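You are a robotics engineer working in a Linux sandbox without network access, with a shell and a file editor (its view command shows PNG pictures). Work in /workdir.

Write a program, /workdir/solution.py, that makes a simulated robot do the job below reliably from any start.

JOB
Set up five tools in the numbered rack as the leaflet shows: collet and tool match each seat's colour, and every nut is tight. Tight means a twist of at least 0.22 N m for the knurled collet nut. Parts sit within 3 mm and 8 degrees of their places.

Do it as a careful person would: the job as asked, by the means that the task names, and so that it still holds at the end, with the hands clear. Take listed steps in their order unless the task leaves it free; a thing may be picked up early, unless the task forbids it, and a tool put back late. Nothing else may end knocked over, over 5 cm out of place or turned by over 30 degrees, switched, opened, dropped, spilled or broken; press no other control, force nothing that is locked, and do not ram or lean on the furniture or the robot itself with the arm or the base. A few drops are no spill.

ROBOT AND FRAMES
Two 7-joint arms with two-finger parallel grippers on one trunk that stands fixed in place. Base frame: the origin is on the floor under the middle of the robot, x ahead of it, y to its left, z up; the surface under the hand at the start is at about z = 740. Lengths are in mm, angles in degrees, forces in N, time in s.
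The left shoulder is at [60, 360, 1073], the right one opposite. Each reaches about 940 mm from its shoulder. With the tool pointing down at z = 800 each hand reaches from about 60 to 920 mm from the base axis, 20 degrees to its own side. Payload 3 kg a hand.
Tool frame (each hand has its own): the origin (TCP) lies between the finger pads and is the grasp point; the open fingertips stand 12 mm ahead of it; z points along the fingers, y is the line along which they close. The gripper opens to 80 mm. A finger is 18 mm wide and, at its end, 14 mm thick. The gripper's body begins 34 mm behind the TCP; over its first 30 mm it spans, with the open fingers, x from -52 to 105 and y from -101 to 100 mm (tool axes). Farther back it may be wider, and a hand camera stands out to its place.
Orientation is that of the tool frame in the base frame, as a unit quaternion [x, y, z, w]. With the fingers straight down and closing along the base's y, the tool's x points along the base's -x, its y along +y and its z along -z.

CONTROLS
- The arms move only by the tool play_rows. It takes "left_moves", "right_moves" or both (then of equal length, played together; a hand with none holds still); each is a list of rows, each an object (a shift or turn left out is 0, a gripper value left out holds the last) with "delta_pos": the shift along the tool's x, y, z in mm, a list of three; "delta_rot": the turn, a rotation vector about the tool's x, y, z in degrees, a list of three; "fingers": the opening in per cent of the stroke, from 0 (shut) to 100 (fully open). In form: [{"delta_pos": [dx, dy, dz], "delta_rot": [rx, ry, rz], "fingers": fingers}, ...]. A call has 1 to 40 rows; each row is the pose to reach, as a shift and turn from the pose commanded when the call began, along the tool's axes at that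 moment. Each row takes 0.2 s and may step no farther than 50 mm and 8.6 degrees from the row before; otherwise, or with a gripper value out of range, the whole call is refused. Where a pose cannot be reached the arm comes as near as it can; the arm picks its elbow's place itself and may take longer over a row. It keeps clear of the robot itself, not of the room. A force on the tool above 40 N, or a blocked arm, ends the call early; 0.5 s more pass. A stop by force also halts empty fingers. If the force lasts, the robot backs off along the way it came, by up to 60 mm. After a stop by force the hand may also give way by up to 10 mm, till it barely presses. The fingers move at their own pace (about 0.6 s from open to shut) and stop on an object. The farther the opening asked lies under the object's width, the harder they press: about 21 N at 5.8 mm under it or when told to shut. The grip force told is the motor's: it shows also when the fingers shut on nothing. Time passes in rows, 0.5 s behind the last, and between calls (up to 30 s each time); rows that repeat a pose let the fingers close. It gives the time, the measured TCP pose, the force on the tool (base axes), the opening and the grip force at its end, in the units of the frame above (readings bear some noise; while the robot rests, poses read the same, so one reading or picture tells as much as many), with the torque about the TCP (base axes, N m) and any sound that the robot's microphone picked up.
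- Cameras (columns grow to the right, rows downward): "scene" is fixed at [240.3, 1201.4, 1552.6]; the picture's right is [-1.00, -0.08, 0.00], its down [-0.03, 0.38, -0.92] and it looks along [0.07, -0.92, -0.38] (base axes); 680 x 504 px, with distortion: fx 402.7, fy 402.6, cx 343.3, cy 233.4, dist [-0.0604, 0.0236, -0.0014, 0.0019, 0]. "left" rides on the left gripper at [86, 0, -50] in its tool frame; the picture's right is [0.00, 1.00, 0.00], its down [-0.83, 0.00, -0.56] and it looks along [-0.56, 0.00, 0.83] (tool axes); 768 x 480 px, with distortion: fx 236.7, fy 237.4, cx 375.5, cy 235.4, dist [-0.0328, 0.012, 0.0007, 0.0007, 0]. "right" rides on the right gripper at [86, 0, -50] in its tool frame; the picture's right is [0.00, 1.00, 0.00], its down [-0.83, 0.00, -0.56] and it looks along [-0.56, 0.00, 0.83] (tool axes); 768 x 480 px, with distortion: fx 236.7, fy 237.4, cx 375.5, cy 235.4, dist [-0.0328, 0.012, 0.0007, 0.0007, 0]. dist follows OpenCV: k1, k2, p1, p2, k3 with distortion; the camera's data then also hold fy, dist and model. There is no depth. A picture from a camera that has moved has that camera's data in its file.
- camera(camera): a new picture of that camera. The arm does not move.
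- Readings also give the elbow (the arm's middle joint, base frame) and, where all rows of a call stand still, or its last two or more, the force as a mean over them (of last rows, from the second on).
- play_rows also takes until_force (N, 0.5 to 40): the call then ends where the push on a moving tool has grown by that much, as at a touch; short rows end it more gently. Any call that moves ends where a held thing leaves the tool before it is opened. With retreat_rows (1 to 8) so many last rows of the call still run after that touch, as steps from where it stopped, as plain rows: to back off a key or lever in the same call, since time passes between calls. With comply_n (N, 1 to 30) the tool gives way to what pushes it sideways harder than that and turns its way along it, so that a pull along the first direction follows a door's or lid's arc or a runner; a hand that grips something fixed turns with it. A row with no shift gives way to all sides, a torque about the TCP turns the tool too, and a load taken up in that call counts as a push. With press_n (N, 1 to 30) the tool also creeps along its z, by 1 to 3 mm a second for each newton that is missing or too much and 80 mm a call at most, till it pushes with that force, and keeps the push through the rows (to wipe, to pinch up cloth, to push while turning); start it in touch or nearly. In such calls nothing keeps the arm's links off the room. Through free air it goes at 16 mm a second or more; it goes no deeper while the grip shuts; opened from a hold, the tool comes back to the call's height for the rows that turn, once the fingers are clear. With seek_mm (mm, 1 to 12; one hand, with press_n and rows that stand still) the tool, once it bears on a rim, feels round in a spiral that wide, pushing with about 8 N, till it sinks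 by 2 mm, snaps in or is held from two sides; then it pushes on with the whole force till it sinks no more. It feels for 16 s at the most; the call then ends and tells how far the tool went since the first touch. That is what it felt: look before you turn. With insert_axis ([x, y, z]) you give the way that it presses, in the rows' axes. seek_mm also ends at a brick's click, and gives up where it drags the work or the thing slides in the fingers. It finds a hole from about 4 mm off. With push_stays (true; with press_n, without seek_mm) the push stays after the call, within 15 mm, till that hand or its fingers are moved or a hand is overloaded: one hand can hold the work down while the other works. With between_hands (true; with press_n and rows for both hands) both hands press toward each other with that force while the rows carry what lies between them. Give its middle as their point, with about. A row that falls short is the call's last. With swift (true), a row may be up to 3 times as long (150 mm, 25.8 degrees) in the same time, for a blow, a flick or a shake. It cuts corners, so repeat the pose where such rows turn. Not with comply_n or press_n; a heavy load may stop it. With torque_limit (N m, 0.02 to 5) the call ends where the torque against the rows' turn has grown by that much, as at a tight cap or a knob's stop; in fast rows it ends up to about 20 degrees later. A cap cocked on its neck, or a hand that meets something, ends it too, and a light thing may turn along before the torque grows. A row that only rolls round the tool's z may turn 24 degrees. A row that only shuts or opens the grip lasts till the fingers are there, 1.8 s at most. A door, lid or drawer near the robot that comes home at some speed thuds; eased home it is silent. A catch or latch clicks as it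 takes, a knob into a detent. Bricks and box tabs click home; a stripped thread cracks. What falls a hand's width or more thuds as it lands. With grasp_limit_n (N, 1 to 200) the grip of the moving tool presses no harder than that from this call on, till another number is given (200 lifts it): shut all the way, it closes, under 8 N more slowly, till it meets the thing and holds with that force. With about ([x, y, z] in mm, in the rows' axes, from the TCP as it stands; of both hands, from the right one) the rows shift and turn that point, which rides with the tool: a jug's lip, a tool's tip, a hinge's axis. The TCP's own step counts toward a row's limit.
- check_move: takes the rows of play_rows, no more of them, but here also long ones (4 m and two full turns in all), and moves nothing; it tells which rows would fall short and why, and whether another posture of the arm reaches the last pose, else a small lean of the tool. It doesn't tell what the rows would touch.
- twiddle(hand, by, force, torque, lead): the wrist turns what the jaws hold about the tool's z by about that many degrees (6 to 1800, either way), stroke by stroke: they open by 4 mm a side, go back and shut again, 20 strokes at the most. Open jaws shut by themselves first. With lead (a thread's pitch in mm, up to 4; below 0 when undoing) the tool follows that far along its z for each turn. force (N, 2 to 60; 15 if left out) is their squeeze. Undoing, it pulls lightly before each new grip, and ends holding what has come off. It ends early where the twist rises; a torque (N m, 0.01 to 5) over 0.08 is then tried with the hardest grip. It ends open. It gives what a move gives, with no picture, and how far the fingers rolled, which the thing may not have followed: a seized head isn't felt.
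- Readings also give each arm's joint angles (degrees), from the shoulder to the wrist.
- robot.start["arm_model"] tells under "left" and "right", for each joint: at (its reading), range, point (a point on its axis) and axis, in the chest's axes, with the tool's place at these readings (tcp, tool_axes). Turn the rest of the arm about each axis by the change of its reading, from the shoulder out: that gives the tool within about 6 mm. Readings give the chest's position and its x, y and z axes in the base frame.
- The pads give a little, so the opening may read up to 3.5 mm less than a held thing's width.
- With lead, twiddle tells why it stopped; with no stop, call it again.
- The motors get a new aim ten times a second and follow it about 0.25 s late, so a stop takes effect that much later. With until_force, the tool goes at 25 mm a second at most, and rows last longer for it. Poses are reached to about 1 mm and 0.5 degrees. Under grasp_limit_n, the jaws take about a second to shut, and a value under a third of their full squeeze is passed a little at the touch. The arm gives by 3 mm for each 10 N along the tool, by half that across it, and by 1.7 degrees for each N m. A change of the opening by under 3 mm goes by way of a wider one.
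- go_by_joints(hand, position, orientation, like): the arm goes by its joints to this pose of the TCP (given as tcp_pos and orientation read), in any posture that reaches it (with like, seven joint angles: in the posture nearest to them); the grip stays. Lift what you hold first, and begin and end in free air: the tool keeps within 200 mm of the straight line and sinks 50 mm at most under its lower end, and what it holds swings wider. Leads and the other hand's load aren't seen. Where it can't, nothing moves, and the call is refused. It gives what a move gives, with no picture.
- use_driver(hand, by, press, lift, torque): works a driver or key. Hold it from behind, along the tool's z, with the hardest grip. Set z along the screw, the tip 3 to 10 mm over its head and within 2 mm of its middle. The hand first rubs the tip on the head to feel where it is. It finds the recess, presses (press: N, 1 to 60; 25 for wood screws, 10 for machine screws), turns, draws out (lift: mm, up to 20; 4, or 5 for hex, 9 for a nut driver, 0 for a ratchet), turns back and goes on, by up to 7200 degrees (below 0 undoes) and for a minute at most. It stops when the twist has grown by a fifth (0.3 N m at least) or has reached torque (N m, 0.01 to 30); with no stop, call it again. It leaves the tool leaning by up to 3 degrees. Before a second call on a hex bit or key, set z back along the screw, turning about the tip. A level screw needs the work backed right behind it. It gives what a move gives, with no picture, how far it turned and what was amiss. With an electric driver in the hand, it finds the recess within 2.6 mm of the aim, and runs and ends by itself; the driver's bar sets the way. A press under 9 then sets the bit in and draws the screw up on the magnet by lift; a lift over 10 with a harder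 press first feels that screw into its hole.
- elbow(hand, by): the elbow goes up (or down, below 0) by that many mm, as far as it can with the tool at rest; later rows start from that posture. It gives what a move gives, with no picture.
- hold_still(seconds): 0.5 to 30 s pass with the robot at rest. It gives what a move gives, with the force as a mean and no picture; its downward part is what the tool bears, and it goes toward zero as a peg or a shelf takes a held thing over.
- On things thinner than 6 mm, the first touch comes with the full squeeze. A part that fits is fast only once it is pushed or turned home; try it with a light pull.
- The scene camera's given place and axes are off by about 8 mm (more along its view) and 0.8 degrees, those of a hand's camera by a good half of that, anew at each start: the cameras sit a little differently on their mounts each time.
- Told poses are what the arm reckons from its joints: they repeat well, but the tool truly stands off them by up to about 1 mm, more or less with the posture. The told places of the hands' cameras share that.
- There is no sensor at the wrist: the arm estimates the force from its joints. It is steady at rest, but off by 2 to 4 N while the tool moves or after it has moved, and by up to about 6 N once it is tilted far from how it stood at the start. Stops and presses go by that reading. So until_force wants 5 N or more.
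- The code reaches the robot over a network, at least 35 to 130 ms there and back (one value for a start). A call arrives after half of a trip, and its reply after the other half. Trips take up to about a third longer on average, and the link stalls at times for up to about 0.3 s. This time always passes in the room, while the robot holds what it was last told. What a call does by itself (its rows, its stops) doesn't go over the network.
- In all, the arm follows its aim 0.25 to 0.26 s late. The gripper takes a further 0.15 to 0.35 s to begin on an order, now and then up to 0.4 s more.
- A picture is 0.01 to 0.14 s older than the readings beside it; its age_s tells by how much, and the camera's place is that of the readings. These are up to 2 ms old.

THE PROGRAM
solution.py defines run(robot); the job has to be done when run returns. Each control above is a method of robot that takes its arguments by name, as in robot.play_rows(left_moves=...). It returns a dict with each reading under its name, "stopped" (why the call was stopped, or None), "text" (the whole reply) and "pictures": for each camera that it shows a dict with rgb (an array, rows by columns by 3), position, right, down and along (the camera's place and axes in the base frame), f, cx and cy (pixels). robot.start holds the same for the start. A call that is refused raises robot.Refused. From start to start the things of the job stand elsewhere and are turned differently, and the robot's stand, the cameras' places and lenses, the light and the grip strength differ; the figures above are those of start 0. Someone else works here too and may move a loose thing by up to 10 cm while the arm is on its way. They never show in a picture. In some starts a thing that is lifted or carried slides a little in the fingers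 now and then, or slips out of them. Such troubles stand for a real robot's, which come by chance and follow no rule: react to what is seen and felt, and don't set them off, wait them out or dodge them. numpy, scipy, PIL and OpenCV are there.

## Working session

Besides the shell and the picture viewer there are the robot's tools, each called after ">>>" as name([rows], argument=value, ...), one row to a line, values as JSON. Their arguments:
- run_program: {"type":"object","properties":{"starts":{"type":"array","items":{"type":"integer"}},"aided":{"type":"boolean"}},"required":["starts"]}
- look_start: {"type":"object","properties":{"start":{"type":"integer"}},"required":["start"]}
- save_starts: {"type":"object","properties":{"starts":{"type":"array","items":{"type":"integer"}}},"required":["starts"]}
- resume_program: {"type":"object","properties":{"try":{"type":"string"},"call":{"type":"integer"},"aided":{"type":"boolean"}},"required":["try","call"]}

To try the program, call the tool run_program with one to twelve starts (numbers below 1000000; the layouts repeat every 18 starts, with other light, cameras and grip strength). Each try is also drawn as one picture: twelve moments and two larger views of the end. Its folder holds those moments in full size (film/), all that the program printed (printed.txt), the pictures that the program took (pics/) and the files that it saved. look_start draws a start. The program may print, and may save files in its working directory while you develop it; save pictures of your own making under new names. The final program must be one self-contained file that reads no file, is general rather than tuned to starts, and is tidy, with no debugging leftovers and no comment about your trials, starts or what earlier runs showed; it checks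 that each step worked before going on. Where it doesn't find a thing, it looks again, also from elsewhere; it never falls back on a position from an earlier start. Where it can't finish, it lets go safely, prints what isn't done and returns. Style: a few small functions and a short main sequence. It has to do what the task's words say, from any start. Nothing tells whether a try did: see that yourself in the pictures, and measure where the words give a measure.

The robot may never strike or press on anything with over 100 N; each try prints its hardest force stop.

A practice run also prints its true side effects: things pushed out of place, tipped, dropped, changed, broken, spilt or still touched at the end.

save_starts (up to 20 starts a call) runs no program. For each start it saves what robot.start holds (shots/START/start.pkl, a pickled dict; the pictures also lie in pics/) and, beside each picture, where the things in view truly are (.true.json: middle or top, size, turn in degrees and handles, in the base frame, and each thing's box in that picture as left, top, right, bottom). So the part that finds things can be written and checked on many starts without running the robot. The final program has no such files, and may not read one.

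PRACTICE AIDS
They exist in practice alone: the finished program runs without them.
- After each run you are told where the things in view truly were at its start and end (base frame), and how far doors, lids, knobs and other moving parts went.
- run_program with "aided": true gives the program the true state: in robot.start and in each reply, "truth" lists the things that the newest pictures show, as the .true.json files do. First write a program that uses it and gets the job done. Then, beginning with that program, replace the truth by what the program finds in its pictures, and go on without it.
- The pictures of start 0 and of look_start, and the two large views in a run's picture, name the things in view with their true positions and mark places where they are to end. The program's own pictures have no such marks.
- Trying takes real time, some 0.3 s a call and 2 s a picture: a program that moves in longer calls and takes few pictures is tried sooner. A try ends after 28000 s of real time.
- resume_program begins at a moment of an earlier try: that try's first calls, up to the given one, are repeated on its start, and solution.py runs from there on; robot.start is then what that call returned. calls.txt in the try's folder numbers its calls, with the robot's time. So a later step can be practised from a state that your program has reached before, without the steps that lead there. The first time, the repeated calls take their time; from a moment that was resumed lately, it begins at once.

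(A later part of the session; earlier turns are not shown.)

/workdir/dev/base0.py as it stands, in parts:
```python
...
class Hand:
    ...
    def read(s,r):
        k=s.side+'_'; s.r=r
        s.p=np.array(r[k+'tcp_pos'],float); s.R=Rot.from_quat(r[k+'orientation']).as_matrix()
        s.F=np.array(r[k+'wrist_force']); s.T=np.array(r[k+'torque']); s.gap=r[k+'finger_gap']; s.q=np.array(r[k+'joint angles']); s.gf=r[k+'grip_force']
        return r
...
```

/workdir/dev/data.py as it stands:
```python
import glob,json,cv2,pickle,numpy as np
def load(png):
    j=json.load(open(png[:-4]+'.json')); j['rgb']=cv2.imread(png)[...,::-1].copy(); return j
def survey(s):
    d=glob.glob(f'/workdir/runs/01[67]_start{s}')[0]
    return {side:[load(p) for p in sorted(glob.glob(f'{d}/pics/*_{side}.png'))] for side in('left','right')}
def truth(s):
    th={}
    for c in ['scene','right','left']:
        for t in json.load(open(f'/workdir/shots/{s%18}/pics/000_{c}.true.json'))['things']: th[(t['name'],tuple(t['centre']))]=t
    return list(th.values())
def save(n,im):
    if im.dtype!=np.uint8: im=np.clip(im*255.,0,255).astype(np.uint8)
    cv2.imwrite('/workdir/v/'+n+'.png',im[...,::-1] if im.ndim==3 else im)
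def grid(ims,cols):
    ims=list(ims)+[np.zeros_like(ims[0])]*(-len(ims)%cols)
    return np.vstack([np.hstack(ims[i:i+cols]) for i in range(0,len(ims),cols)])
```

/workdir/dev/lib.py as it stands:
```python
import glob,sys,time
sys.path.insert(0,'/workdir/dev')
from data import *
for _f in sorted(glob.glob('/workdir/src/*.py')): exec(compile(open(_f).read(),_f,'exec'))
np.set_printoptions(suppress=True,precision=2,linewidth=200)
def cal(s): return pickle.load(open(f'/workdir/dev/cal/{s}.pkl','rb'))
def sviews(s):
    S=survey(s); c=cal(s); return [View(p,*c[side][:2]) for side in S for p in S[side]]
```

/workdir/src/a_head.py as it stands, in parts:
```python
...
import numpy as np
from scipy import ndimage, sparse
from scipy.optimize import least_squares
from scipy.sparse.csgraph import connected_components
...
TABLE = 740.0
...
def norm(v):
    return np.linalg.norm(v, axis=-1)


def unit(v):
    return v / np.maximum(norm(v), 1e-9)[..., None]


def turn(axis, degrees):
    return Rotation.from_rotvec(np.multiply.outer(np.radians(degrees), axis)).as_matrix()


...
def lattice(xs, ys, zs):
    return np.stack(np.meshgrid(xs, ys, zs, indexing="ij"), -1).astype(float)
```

View /workdir/v/a.png

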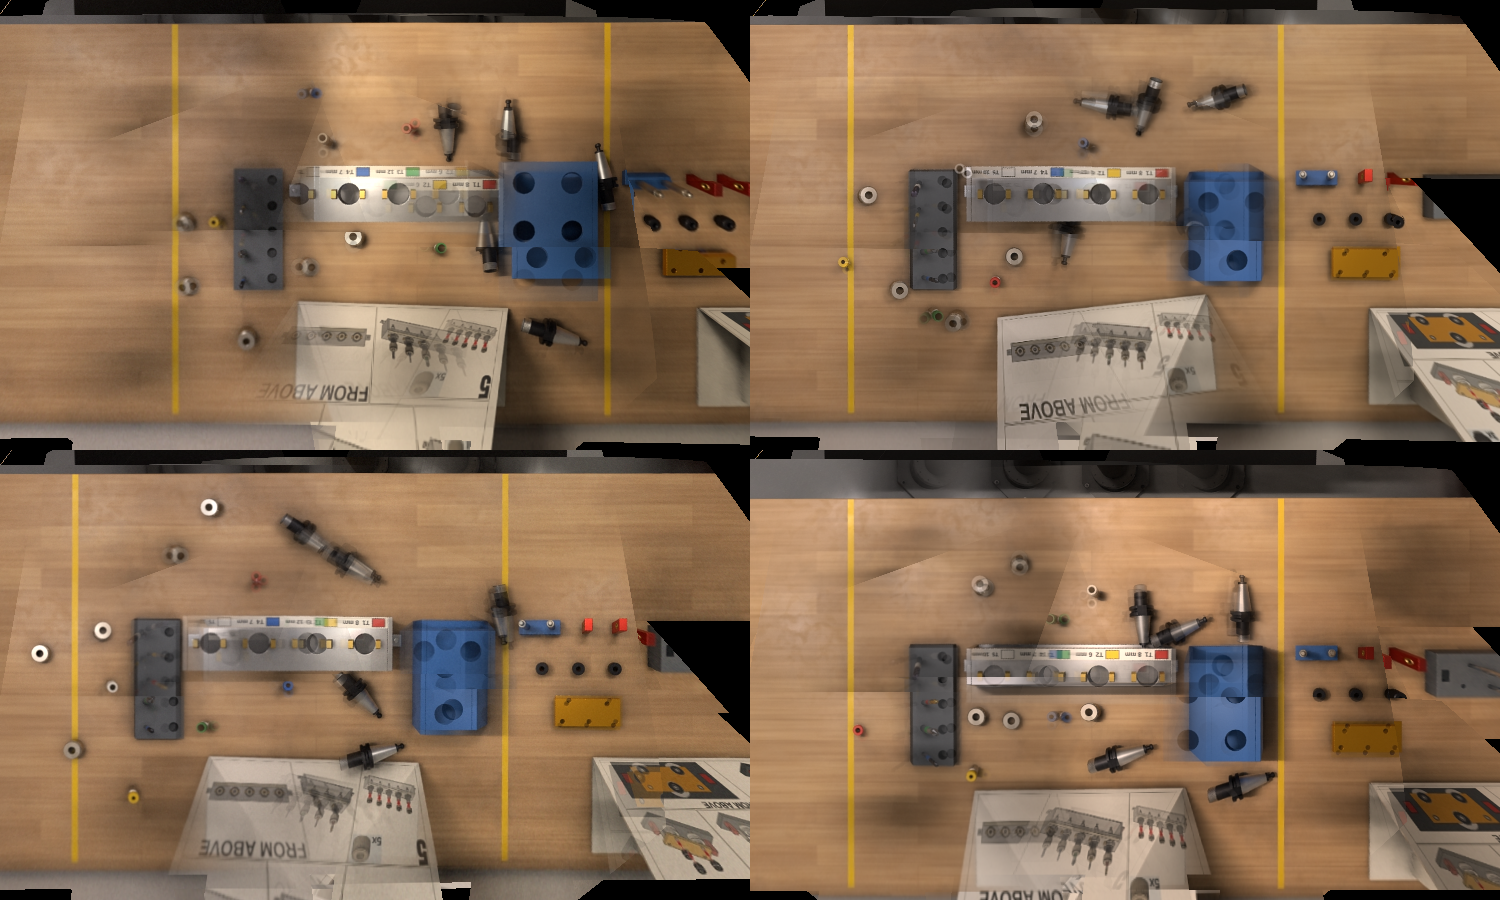

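```bash
cd /workdir; cat > src/c_view.py <<'EOF'


# ---------------------------------------------------------------- pictures

class View:
    """A hand camera's picture, corrected for its mount and its colour cast, with each pixel's likely material."""

    def __init__(self, picture, mount, gain):
        self.picture = picture
        self.remount(mount)
        self.log = np.log(picture["rgb"] * gain + 0.02).astype(np.float32)
        self.materials = materials(cv2.GaussianBlur(self.log, None, 0.6))
        self.clear = np.zeros(self.log.shape[:2], np.float32)  # where the gripper hides nothing
        self.clear[3:285, 3:-3] = 1

    def remount(self, mount):
        told = np.array([self.picture[axis] for axis in ("right", "down", "along")]).T
        self.axes = told @ turn(mount[3:], 1)
        self.eye = self.picture["position"] + told @ mount[:3]

    def pixels(self, points):
        f, fy, cx, cy = (float(self.picture[name]) for name in ("f", "fy", "cx", "cy"))
        k1, k2, p1, p2, k3 = map(float, self.picture["dist"])
        local = (np.float32(points) - np.float32(self.eye)) @ np.float32(self.axes)
        depth = np.maximum(local[..., 2], 1)
        x, y = local[..., 0] / depth, local[..., 1] / depth
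        r = np.minimum(x * x + y * y, 5)
        scale = 1 + r * (k1 + r * (k2 + r * k3)) + 2 * (p1 * y + p2 * x)
        return np.stack([f * (x * scale + p2 * r) + cx, fy * (y * scale + p1 * r) + cy], -1)


def materials(log):
    """How much each pixel looks like each material, from 0 to 1."""
    def over(value, limit, softness=0.05):
        return 0.5 + 0.5 * np.tanh((value - limit) / (2 * softness))

    light = np.exp(log).mean(2)
    redness, blueness = log[..., 0] - log[..., 1], log[..., 2] - log[..., 1]
    grey = over(0.19, np.hypot(redness - 0.05, blueness + 0.04), 0.02)
    return {"red": over(redness, 0.6) * over(blueness, -0.5) * over(light, 0.12, 0.02),
            "yellow": over(-0.75, blueness) * over(0.42, redness, 0.02) * over(light, 0.2, 0.02),
            "green": over(-0.12, redness) * over(-0.2, blueness),
            "blue": over(-0.1, redness) * over(blueness, 0.17),
            "white": grey * over(light, 0.42),
            "steel": grey * over(light, 0.27, 0.03),
            "slate": grey * over(0.45, light, 0.03),
            "black": over(0.22, light, 0.025),
            "wood": over(0.2, np.hypot(redness - 0.3, blueness + 0.38), 0.02) * over(light, 0.13, 0.02)}


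def colour_gain(pictures):
    """The gain per colour that gives the bench's wood its usual look."""
    return WOOD / np.median(np.vstack([picture["rgb"][:285:4, ::4].reshape(-1, 3) for picture in pictures]), 0)


def sample(image, pixels):
    """Bilinear values of an image at any array of pixel places; 0 outside it."""
    flat = pixels.reshape(-1, 2)
    padded = np.pad(flat, ((0, -len(flat) % 512), (0, 0))).reshape(-1, 512, 2)
    values = cv2.remap(image, padded, None, cv2.INTER_LINEAR).reshape((-1,) + image.shape[2:])
    return values[:len(flat)].reshape(pixels.shape[:-1] + image.shape[2:])


def fused(views, material, points):
    """How much points in space look like a material, trusting most the views from right above them."""
    total, weights = 0, 1e-3
    for view in views:
        pixels = view.pixels(points)
        weight = sample(view.clear, pixels) * unit(np.float32(view.eye - points))[..., 2] ** 8
        total, weights = total + weight * sample(view.materials[material], pixels), weights + weight
    return total / weights
EOF
cat > src/b_shapes.py <<'EOF'


# ---------------------------------------------------------------- what the things look like

WOOD = np.array([0.60, 0.46, 0.34])
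SHANKS = {"red": 8, "yellow": 6, "green": 12, "blue": 7, "white": 10}
RACK_TOP = TABLE + 72
SEATS = lattice([0], np.arange(2, -3, -1) * 74, [0]).reshape(-1, 3)  # from the middle of the rack's top
LABELS = SEATS + [-32.8, 21.5, 0]
EOF
cat > src/d_fixtures.py <<'EOF'


# ---------------------------------------------------------------- finding the fixtures

@dataclass
class Fixture:
    """A thing that stands flat on the bench: the middle of its top and its turn."""
    top: np.ndarray
    yaw: float

    def at(self, points):
        return self.top + points @ turn(Z, self.yaw).T


def outline(half_x, half_y):
    along = np.linspace(-0.95, 0.95, 8)
    corners = np.vstack([lattice(along, [-1, 1], [0]).reshape(-1, 3), lattice([-1, 1], along, [0]).reshape(-1, 3)])
    return corners * [half_x, half_y, 0]


def rectangle(material, half_x, half_y):
    """Marks of a rectangle: its material lies just inside of its outline, and not just outside."""
    return [(material, outline(half_x + d, half_y + d), -np.sign(d) / 2) for d in (-7, -2, 2, 7)]


def find_fixture(views, height, marks):
    """Where marks (material, points, weight) on a level face fit the views best, and how well."""
    corner, cell = np.array([200.0, -700.0]), 2.0
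    plane = lattice(corner[0] + cell * np.arange(500), corner[1] + cell * np.arange(700), [height])[:, :, 0]
    maps = {material: fused(views, material, plane) for material in {mark[0] for mark in marks}}
    best = (0, Fixture(np.array([650, 0, height]), 0.0))
    for reach, step, swing, notch in ((np.array([300, 520]), 6, 30, 2), (np.array([6, 6]), 0.5, 2, 0.2)):
        found = best[1]
        tops = found.top + lattice(*(np.arange(-r, r, step) for r in reach), [0]).reshape(-1, 3)
        for yaw in found.yaw + np.arange(-swing, swing + notch, notch):
            score = 0
            for material, points, weight in marks:
                cells = np.float32((tops[:, None, :2] + (points @ turn(Z, yaw).T)[:, :2] - corner) / cell)
                score = score + weight * sample(maps[material], cells[..., ::-1]).mean(1)
            if score.max() > best[0]:
                best = (score.max(), Fixture(tops[score.argmax()], yaw))
    return best


def find_rack(views):
    marks = [(colour, LABELS, 1) for colour in SHANKS if colour != "white"]
    marks += [(colour, LABELS - 37 * Y, -1) for colour in SHANKS if colour != "white"]
    marks += [(material, points, -0.4 * weight) for material, points, weight in rectangle("wood", 42, 190)]
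    return find_fixture(views, RACK_TOP, marks)


def read_labels(views, rack):
    """The colour of each seat's label."""
    looks = {colour: fused(views, colour, rack.at(LABELS)) for colour in SHANKS}
    return max(itertools.permutations(SHANKS), key=lambda order: sum(looks[c][i] for i, c in enumerate(order)))


def label_sightings(views, rack, colours, reach):
    """The middle of each coloured label in each view that shows all of it: (view, label number, pixel)."""
    window = lattice(np.arange(-7 - reach, 7.1 + reach, 0.5), np.arange(-10 - reach, 10.1 + reach, 0.5), [0])
    for view, (number, colour) in itertools.product(views, enumerate(colours)):
        points = rack.at(LABELS[number] + window.reshape(-1, 3))
        pixels = view.pixels(points)
        weight = sample(view.materials[colour], pixels) ** 2
        steep = unit(view.eye - points[0])[2] > 0.55
        if colour != "white" and steep and sample(view.clear, pixels).min() > 0.9 and 500 < weight.sum() < 1500:
            yield view, number, view.pixels(weight @ points / weight.sum())


def calibrate(views, rack, colours):
    """How a camera really sits on its mount, and where it then sees the rack, from the rack's labels."""
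    def apply(guess):
        for view in views:
            view.remount(guess[:6])
        return Fixture(rack.top + np.r_[guess[6:8], 0], rack.yaw + guess[8])

    def misses(guess):
        labels = apply(guess).at(LABELS)
        errors = [(view.pixels(labels[number]) - pixel) / 0.4 for view, number, pixel in sightings]
        return np.r_[np.ravel(errors), guess / spread]

    spread = np.array([8, 8, 8, 0.8, 0.8, 0.8, 20, 20, 2])
    guess = np.zeros(9)
    for reach in (9, 4, 3):
        sightings = list(label_sightings(views, apply(guess), colours, reach))
        guess = least_squares(misses, guess, lambda g: approx_fprime(g, misses, spread / 100), loss="soft_l1").x
    calibrate.info = (len(sightings), np.std(misses(guess)[:-9]) * 0.4, np.sqrt(np.diag(np.linalg.inv((lambda J: J.T @ J)(approx_fprime(guess, misses, spread / 100))))))  # DEV
    return guess[:6], apply(guess)
EOF
sed -i 's/^from scipy.optimize import least_squares/from scipy.optimize import approx_fprime, least_squares/; /csgraph/d; s/from scipy import ndimage, sparse/from scipy import ndimage/' src/a_head.py
cat > dev/t_cal.py <<'EOF'
from lib import *
for s in map(int,sys.argv[1:]):
    S=survey(s); out={}; t=time.time()
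    V={side:[View(p,np.zeros(6),colour_gain(S[side])) for p in S[side]] for side in S}; A=V['left']+V['right']
    sc,rack=find_rack(A); col=read_labels(A,rack)
    w=np.array([t for t in truth(s) if 'white banded' in t['name']][0]['centre'])+[21,302,31]
    print(s,round(sc,2),rack.top-w,round(rack.yaw,1),''.join(c[0] for c in col),round(time.time()-t,1))
    for side in S:
        m,r=calibrate(V[side],rack,col); out[side]=(m,colour_gain(S[side]),r)
        print('   ',side.ljust(5),m,(r.top-w)[:2],round(r.yaw,2),calibrate.info[0],round(calibrate.info[1],2),calibrate.info[2][:6])
    pickle.dump(out,open(f'/workdir/dev/cal/{s}.pkl','wb'))
EOF
cd dev; export OMP_NUM_THREADS=1; python3 t_cal.py 0 1 2 3 4 5 6 7 8 > /tmp/a & python3 t_cal.py 9 10 11 12 13 14 15 16 17 > /tmp/b; wait; cat /tmp/a /tmp/b
```

```text
0 1.04 [-1.5 73.5  0. ] -0.0 wrygb 5.3
    left  [ 0.73  0.28 -2.68 -0.42  0.06 -0.17] [-0.42 73.65] 0.4 9 0.08 [1.07 1.4  0.65 0.37 0.22 0.61]
    right [ 0.05  1.93 -3.96 -0.03  0.45  0.21] [ 1.21 73.13] -0.14 2 0.03 [7.44 7.05 6.55 0.79 0.62 0.67]
1 1.11 [ 1. 69.  0.] -1.0 wrygb 4.9
    left  [ 2.32 -3.11 -1.4   0.03  0.07  0.07] [-1.06 72.87] -0.25 9 0.04 [1.66 1.57 1.12 0.29 0.34 0.44]
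    right [ 2.18  2.72 -2.84  0.41  0.33  0.11] [ 0.37 72.78] -0.08 9 0.05 [1.12 1.31 1.   0.23 0.22 0.38]
2 0.93 [ 6.  -3.5  0. ] -1.8 rygbw 4.8
    left  [ 4.55 -7.24 -5.62 -0.06 -0.01  0.55] [ 1.07 -2.72] -0.04 9 0.08 [1.24 1.43 0.94 0.3  0.26 0.17]
    right [ 0.86 -1.23 -4.   -0.47 -0.27 -0.36] [-0.03 -1.89] 0.05 9 0.1 [0.61 1.06 1.53 0.27 0.1  0.42]
3 0.77 [ 0. 78.  0.] -0.4 brygw 4.6
    left  [ 6.69  7.15 -1.03  0.78 -1.36  0.19] [-2.16 74.78] -1.57 11 1.12 [1.14 0.75 0.88 0.14 0.25 0.16]
    right [  3.13  -4.93 -14.    -0.01   0.09  -0.16] [-0.01 70.82] 0.13 6 0.07 [1.98 2.63 3.46 0.48 0.41 0.35]
4 1.06 [ 1.  68.5  0. ] -2.0 brygw 4.5
    left  [ 1.47 -2.02 -2.86 -0.43  0.48 -0.07] [-0.25 71.82] -0.1 10 0.67 [1.46 1.47 0.71 0.35 0.31 0.29]
    right [ 0.8   4.8  -1.93 -0.32  0.25  0.44] [-3.02 73.43] 0.25 3 0.05 [4.4  5.88 5.79 0.49 0.53 0.65]
5 1.05 [-3.5 72.5  0. ] 0.4 wrygb 4.7
    left  [-3.88  0.16 -3.87 -0.57  0.32  0.07] [-0.68 72.06] -0.31 9 0.07 [1.35 1.82 1.04 0.33 0.26 0.29]
    right [-1.65 -0.48 -1.29  0.09  0.54  0.23] [-0.06 72.58] 0.17 8 0.05 [0.64 1.99 1.53 0.39 0.14 0.21]
6 1.05 [-1.5 75.5  0. ] -0.0 wrygb 4.5
    left  [ 1.03  1.54 -6.2  -0.21  0.1   0.02] [-0.07 73.15] 0.35 11 0.06 [0.87 0.97 0.7  0.26 0.17 0.6 ]
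    right [ 0.18 -1.87  3.94  0.08 -0.42 -0.24] [-4.54 74.32] -0.06 2 0.04 [7.46 6.96 6.52 0.78 0.63 0.67]
7 1.09 [ 0. 73.  0.] -0.2 wrygb 4.5
    left  [-1.6  -2.09  4.77 -0.38  0.12  0.18] [-0.56 71.3 ] -0.07 11 0.05 [1.83 1.14 0.62 0.27 0.39 0.55]
    right [ 4.31 -5.39  6.1   0.2  -0.05 -0.09] [-2.64 76.46] -0.25 4 0.04 [4.31 5.58 5.79 0.53 0.5  0.62]
8 1.09 [-1. 74.  0.] 0.6 wrygb 4.8
    left  [ 1.18  2.13  7.47  0.09 -0.23  0.34] [ 0.43 72.46] 0.25 10 0.08 [0.88 1.16 0.65 0.31 0.19 0.35]
    right [ 0.33  0.48 -1.22 -0.    0.22 -0.03] [ 0.58 71.97] -0.19 3 0.06 [7.43 7.01 6.46 0.78 0.59 0.66]
9 1.11 [-0.5 71.   0. ] 0.8 brygw 5.4
    left  [-0.72 -0.59 -7.82 -0.48  0.24  0.32] [-0.47 72.41] 0.52 9 0.14 [1.71 1.92 0.83 0.4  0.36 0.32]
    right [ 0.33 -0.99 -0.24  0.05  0.03 -0.05] [ 6.1  71.09] 0.86 1 0.0 [7.6  7.1  7.55 0.78 0.76 0.78]
10 1.12 [-2.  73.5  0. ] -0.0 wrygb 4.9
    left  [-2.54  3.43 -3.86 -0.24  0.53  0.12] [ 0.44 72.56] -0.06 11 0.08 [0.94 0.99 0.73 0.21 0.2  0.15]
    right [ 4.66 -4.4   3.02 -0.18  0.15 -0.04] [-2.18 75.16] 0.07 6 0.07 [4.33 4.48 5.32 0.46 0.47 0.61]
11 0.92 [ 6. 79.  0.] 0.8 brygw 4.8
    left  [ -2.62   0.32 -11.47   0.28  -0.11   0.6 ] [ 1.88 74.04] -0.01 10 0.66 [2.01 1.92 1.08 0.42 0.41 0.21]
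    right [ 3.08 -0.78  3.66 -0.12 -0.43 -0.19] [-4.48 75.98] 0.75 4 0.06 [4.34 4.5  6.73 0.65 0.42 0.65]
12 1.05 [ 4. 75.  0.] -1.4 wrygb 4.9
    left  [ 3.03 -4.46 -8.43  0.38 -0.26 -0.59] [-0.45 71.48] -0.03 9 0.08 [1.43 2.03 0.63 0.43 0.27 0.14]
    right [ 2.38 -0.11  2.75 -0.39 -0.02 -0.34] [ 0.44 71.28] -0.16 7 0.05 [0.91 1.24 1.45 0.24 0.19 0.15]
13 1.07 [ 0.5 79.   0. ] -0.2 wrygb 4.9
    left  [-1.13 -3.87  3.51 -0.31 -0.47 -0.06] [ 0.08 73.9 ] 0.09 11 0.07 [1.07 1.02 0.65 0.29 0.21 0.58]
    right [-2.27 -0.9   0.82  0.06 -0.62 -0.14] [-0.   74.86] 0.11 4 0.03 [4.96 5.7  5.56 0.5  0.48 0.61]
14 1.09 [ 2.  71.5  0. ] 0.4 brygw 4.6
    left  [-0.34 -0.47  2.42 -0.05  0.46  0.35] [ 0.75 70.88] 0.03 9 0.11 [0.87 0.83 0.7  0.18 0.17 0.53]
    right [-4.09  1.66 -0.79 -0.09 -0.31 -0.04] [ 1.12 71.74] -0.14 4 0.06 [4.35 5.4  6.13 0.57 0.49 0.62]
15 1.06 [-1. 71.  0.] -1.0 wrygb 4.6
    left  [-2.02  0.33  5.72 -0.25  0.13  0.14] [-0.53 72.91] -0.19 10 0.06 [1.02 1.18 0.63 0.21 0.2  0.34]
    right [  0.54   0.17 -10.17  -0.46  -0.08   0.24] [-0.21 73.06] -0.07 7 0.05 [1.63 2.07 2.44 0.33 0.3  0.64]
16 1.08 [-5.5 73.5  0. ] -0.8 wrygb 4.5
    left  [-4.67  0.89 10.38 -0.27  0.37 -0.07] [-0.9  73.25] 0.06 10 0.06 [1.27 1.18 0.66 0.29 0.28 0.13]
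    right [-0.07  1.67 -2.08 -0.05  0.22  0.33] [-6.91 73.93] -0.03 2 0.04 [7.44 7.08 6.66 0.79 0.6  0.67]
17 1.05 [ 0. 77.  0.] 1.4 brygw 4.7
    left  [-1.95  3.19 -3.4   0.22 -0.3   0.82] [-0.59 73.31] -0.08 10 0.63 [2.01 1.54 1.   0.32 0.42 0.2 ]
    right [-2.26 -1.62  2.03  0.24 -0.24 -0.2 ] [-0.6  77.64] 1.39 2 0.02 [7.09 5.12 7.33 0.69 0.49 0.71]
```

```bash
cd /workdir; python3 - <<'EOF'
import re
p='src/d_fixtures.py'; s=open(p).read()
s=s.replace('''    marks += [(material, points, -0.4 * weight) for material, points, weight in rectangle("wood", 42, 190)]
    return find_fixture(views, RACK_TOP, marks)''','''    return find_fixture(views, RACK_TOP, marks + 3 * rectangle("steel", 42, 190))''')
open(p,'w').write(s)
EOF
cd dev; export OMP_NUM_THREADS=1; python3 t_cal.py 0 1 2 3 4 5 6 7 8 > /tmp/a & python3 t_cal.py 9 10 11 12 13 14 15 16 17 > /tmp/b; wait; cat /tmp/a /tmp/b | grep -v '^ ' | paste - - - 
python3 - <<'EOF'
from lib import *
ims=[]
for s in (1,):
    V=sviews(s); r=cal(s)['left'][2]
    def ortho(G):
        W=np.array([sample(v.clear,v.pixels(G))*unit(v.eye-G)[...,2]**8 for v in V])[...,None]
        im=sum(w*np.exp(sample(v.log,v.pixels(G))) for v,w in zip(V,W))/(W.sum(0)+1e-9); im[::50,::50]=[0,1,1]; im[1::50,::50]=[0,1,1]; return im
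    ims.append(ortho(r.at(lattice(np.arange(-100,300),np.arange(-400,450),[0])[:,:,0])))
    ims.append(ortho(r.at(lattice(np.arange(-100,300),np.arange(-400,450),[-54])[:,:,0])))
    ims.append(ortho(r.at(lattice(np.arange(-100,300),np.arange(-400,450),[-72])[:,:,0])))
    for a in range(30,72,3):
        G=r.at(lattice(np.arange(0,400),np.arange(-400,450),[0])[:,:,0]@turn(Y,-a).T+[222,0,-72]); im=ortho(G); g=cv2.GaussianBlur(im[20:200,260:560].mean(2),None,1)
        print(a,np.abs(cv2.Laplacian(g,-1)).mean().round(4),end='; ')
    ims.append(ortho(r.at(lattice(np.arange(0,400),np.arange(-400,450),[0])[:,:,0]@turn(Y,-50).T+[222,0,-72])))
save('a',grid(ims,2))
EOF
```

```text
0 2.31 [-3.  -2.5  0. ] 1.0 rygbw 9.0	1 2.42 [ 1. -1.  0.] -0.4 rygbw 8.6	2 2.39 [ 4.  -2.5  0. ] -1.8 rygbw 8.4
3 2.13 [-2.5 -1.5  0. ] -0.8 rygwb 8.5	4 2.36 [-2.5 -3.   0. ] -0.8 rygbw 8.2	5 2.26 [-1.5 -1.5  0. ] 0.8 rygbw 8.0
6 2.38 [-3.   3.5  0. ] 1.0 rygbw 8.2	7 2.75 [-1.5 -1.   0. ] 0.2 rygbw 8.1	8 2.49 [-0.5  2.   0. ] 1.0 rygbw 8.5
9 2.76 [ 0.5 -2.5  0. ] 0.8 rygbw 8.9	10 2.58 [-2. -5.  0.] -0.0 rygbw 8.5	11 2.23 [3.5 1.5 0. ] -0.8 rygbw 8.3
12 2.13 [0.5 0.5 0. ] -1.0 rygbw 8.5	13 2.43 [0. 5. 0.] -0.0 rygbw 8.5	14 2.75 [ 2.5 -1.   0. ] 0.8 rygbw 8.5
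15 2.6 [-2.5  1.   0. ] 0.2 rygbw 8.3	16 2.45 [-5.  5.  0.] 1.0 rygbw 8.4	17 2.36 [-2.5  1.   0. ] 0.4 rygbw 8.6
30 0.0121; 33 0.0127; 36 0.0128; 39 0.0128; 42 0.013; 45 0.0132; 48 0.0131; 51 0.0131; 54 0.0131; 57 0.0132; 60 0.0133; 63 0.0133; 66 0.0135; 69 0.0136; 
```

View /workdir/v/a.png

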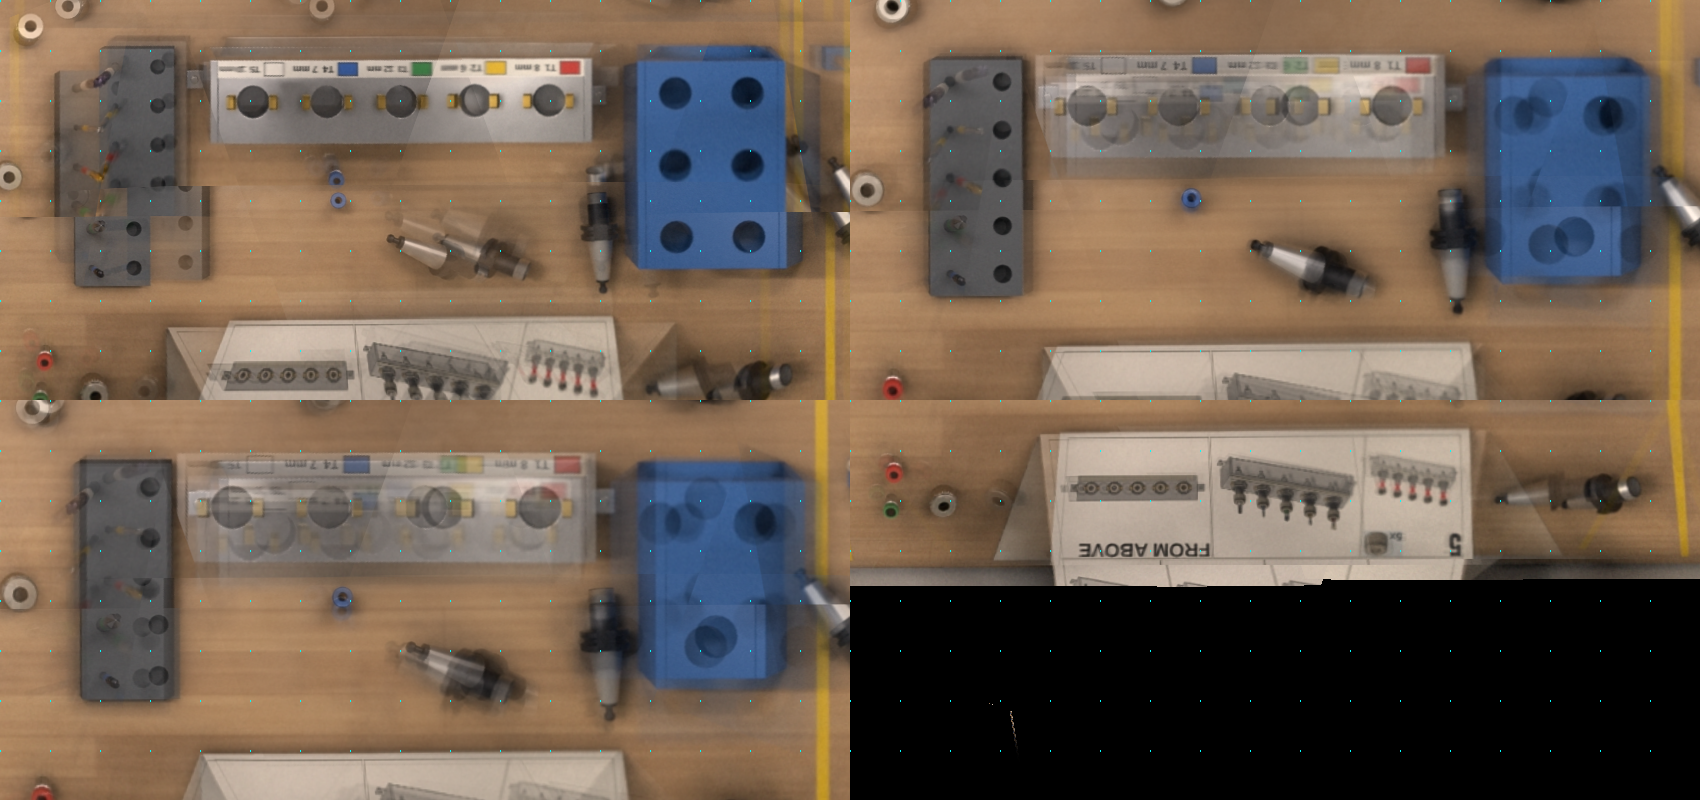

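```bash
cd /workdir/dev; python3 - <<'EOF'
from lib import *
for s,x0 in ((1,831),(8,805),(15,878)):
    V=sviews(s); r=cal(s)['left'][2]; best=[]
    for dx in range(-10,11,2):
      for a in range(35,80,2):
        G=lattice(np.arange(20,200,2),np.arange(-150,150,2),[0])[:,:,0]@turn(Y,-a).T+[x0+dx,r.top[1],740]
        I=[];W=[]
        for v in V:
            g=sample(v.log[...,1].copy(),v.pixels(G)); g=cv2.GaussianBlur(g,None,1)-cv2.GaussianBlur(g,None,6); w=cv2.erode(sample(v.clear,v.pixels(G)),np.ones((9,9))); I.append(g*w);W.append(w)
        I=np.array(I); best.append((((I.sum(0)**2).sum()-(I**2).sum())/(((I**2)*(np.sum(W,0)-1)).sum()),dx,a))
    print(s,sorted(best)[-3:])
EOF
ls ../runs/011_start0/pics | grep png | tr '\n' ' '; ls ../runs/010_start0/pics | grep png | tr '\n' ' '; python3 - <<'EOF'
from lib import *
ims=[]
for s in (3,7,16,17):
    V=sviews(s); T=[t for t in truth(s) if 'banded' in t['name']]; T.sort(key=lambda t:t['centre'][0])
    if s==3: print([(t['name'],t['size']) for t in T])
    for t in T:
        c=np.array(t['centre']); ok=[v for v in V if sample(v.clear,v.pixels(c+np.outer([-35,35],Z))).min()>.9 and .5<unit(v.eye-c)[2]<.85]
        for v in sorted(ok,key=lambda v:norm(v.eye-c))[:2]:
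            e=unit(np.cross(Z,v.eye-c)); G=c+np.arange(45,-35,-.25)[:,None,None]*Z+np.arange(-18,18,.25)[None,:,None]*e
            im=np.exp(sample(v.log,v.pixels(G))); im[20::40,::20]=[0,1,1]; ims.append(im)
save('a',grid(ims,10))
EOF
```

```text
1 [(np.float32(0.89598197), 0, 63), (np.float32(0.91546905), -8, 59), (np.float32(0.93457663), -4, 61)]
8 [(np.float32(0.81400496), -4, 59), (np.float32(0.8148154), -8, 57), (np.float32(0.81531715), -10, 55)]
15 [(np.float32(0.9060174), -10, 59), (np.float32(0.9067575), -2, 63), (np.float32(0.93699396), -6, 61)]
147_left.png 170_left.png 184_left.png 188_left.png 194_left.png 198_left.png 205_left.png 209_left.png 220_left.png 224_left.png 235_left.png 239_left.png 243_left.png 247_left.png 252_left.png 253_left.png 276_left.png 278_left.png 287_left.png 290_left.png 293_left.png 146_left.png 150_left.png 156_left.png 186_left.png 262_left.png 263_left.png 269_left.png 274_left.png 277_left.png 286_left.png [('white banded end mill', [10.0, 10.0, 75.0]), ('yellow banded spot drill', [6.0, 6.0, 75.0]), ('red banded ball mill', [8.0, 8.0, 75.0]), ('green banded chamfer mill', [12.0, 12.0, 75.0]), ('blue banded twist drill', [7.0, 7.0, 75.0])]
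```

View /workdir/v/a.png

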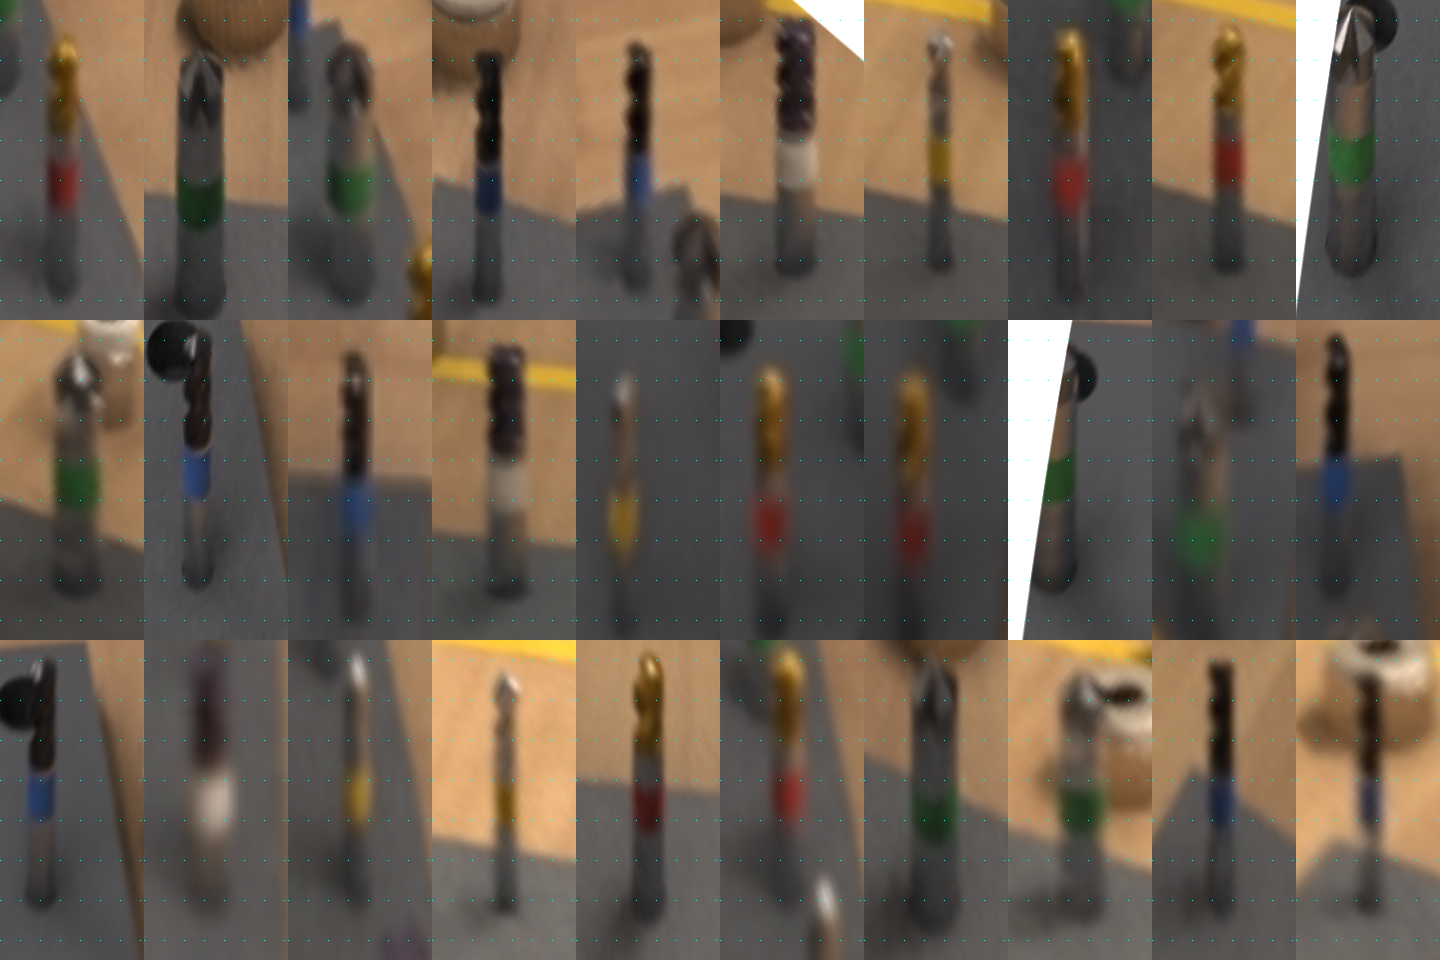

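```bash
cd /workdir/dev; python3 - <<'EOF'
from lib import *
fs=['010_start0/pics/146','010_start0/pics/150','010_start0/pics/156','011_start0/pics/147','011_start0/pics/170','011_start0/pics/184','011_start0/pics/188','011_start0/pics/194','011_start0/pics/205','011_start0/pics/209','011_start0/pics/220','011_start0/pics/224','011_start0/pics/235','011_start0/pics/239','011_start0/pics/243','011_start0/pics/247','011_start0/pics/252','013_start0/pics/332']
save('a',grid([cv2.resize(load('../runs/'+f+'_left.png')['rgb'][190:400,305:455],None,fx=2,fy=2,interpolation=cv2.INTER_CUBIC) for f in fs],6))
EOF
```

```text
Traceback (most recent call last):
  File "<stdin>", line 3, in <module>
  File "/workdir/dev/data.py", line 3, in load
    j=json.load(open(png[:-4]+'.json')); j['rgb']=cv2.imread(png)[...,::-1].copy(); return j
                ~~~~^^^^^^^^^^^^^^^^^^
FileNotFoundError: [Errno 2] No such file or directory: '../runs/013_start0/pics/332_left.json'
```

View /workdir/v/a.png

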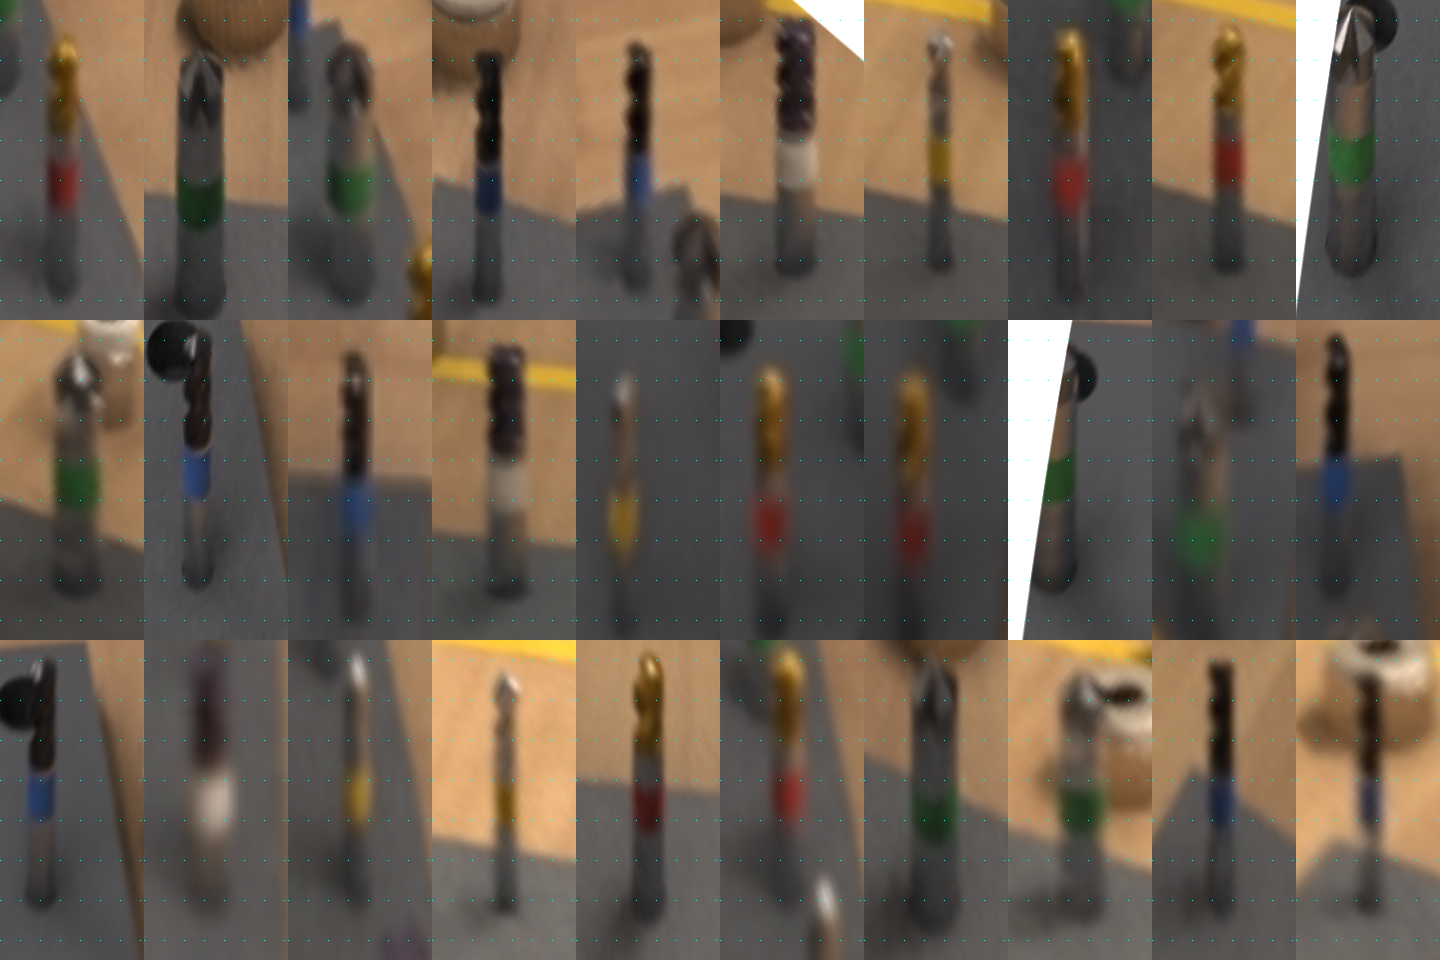

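```bash
cd /workdir/dev; rm ../v/a.png; python3 - <<'EOF'
from lib import *
fs=['010_start0/pics/146','010_start0/pics/150','010_start0/pics/156','011_start0/pics/147','011_start0/pics/170','011_start0/pics/184','011_start0/pics/188','011_start0/pics/194','011_start0/pics/205','011_start0/pics/209','011_start0/pics/220','011_start0/pics/224','011_start0/pics/235','011_start0/pics/239','011_start0/pics/243','011_start0/pics/247','011_start0/pics/252','011_start0/pics/253']
save('a',grid([cv2.resize(load('../runs/'+f+'_left.png')['rgb'][200:390,310:450],None,fx=1.8,fy=1.8,interpolation=cv2.INTER_CUBIC) for f in fs],6))
EOF
```

```text
(no output)
```

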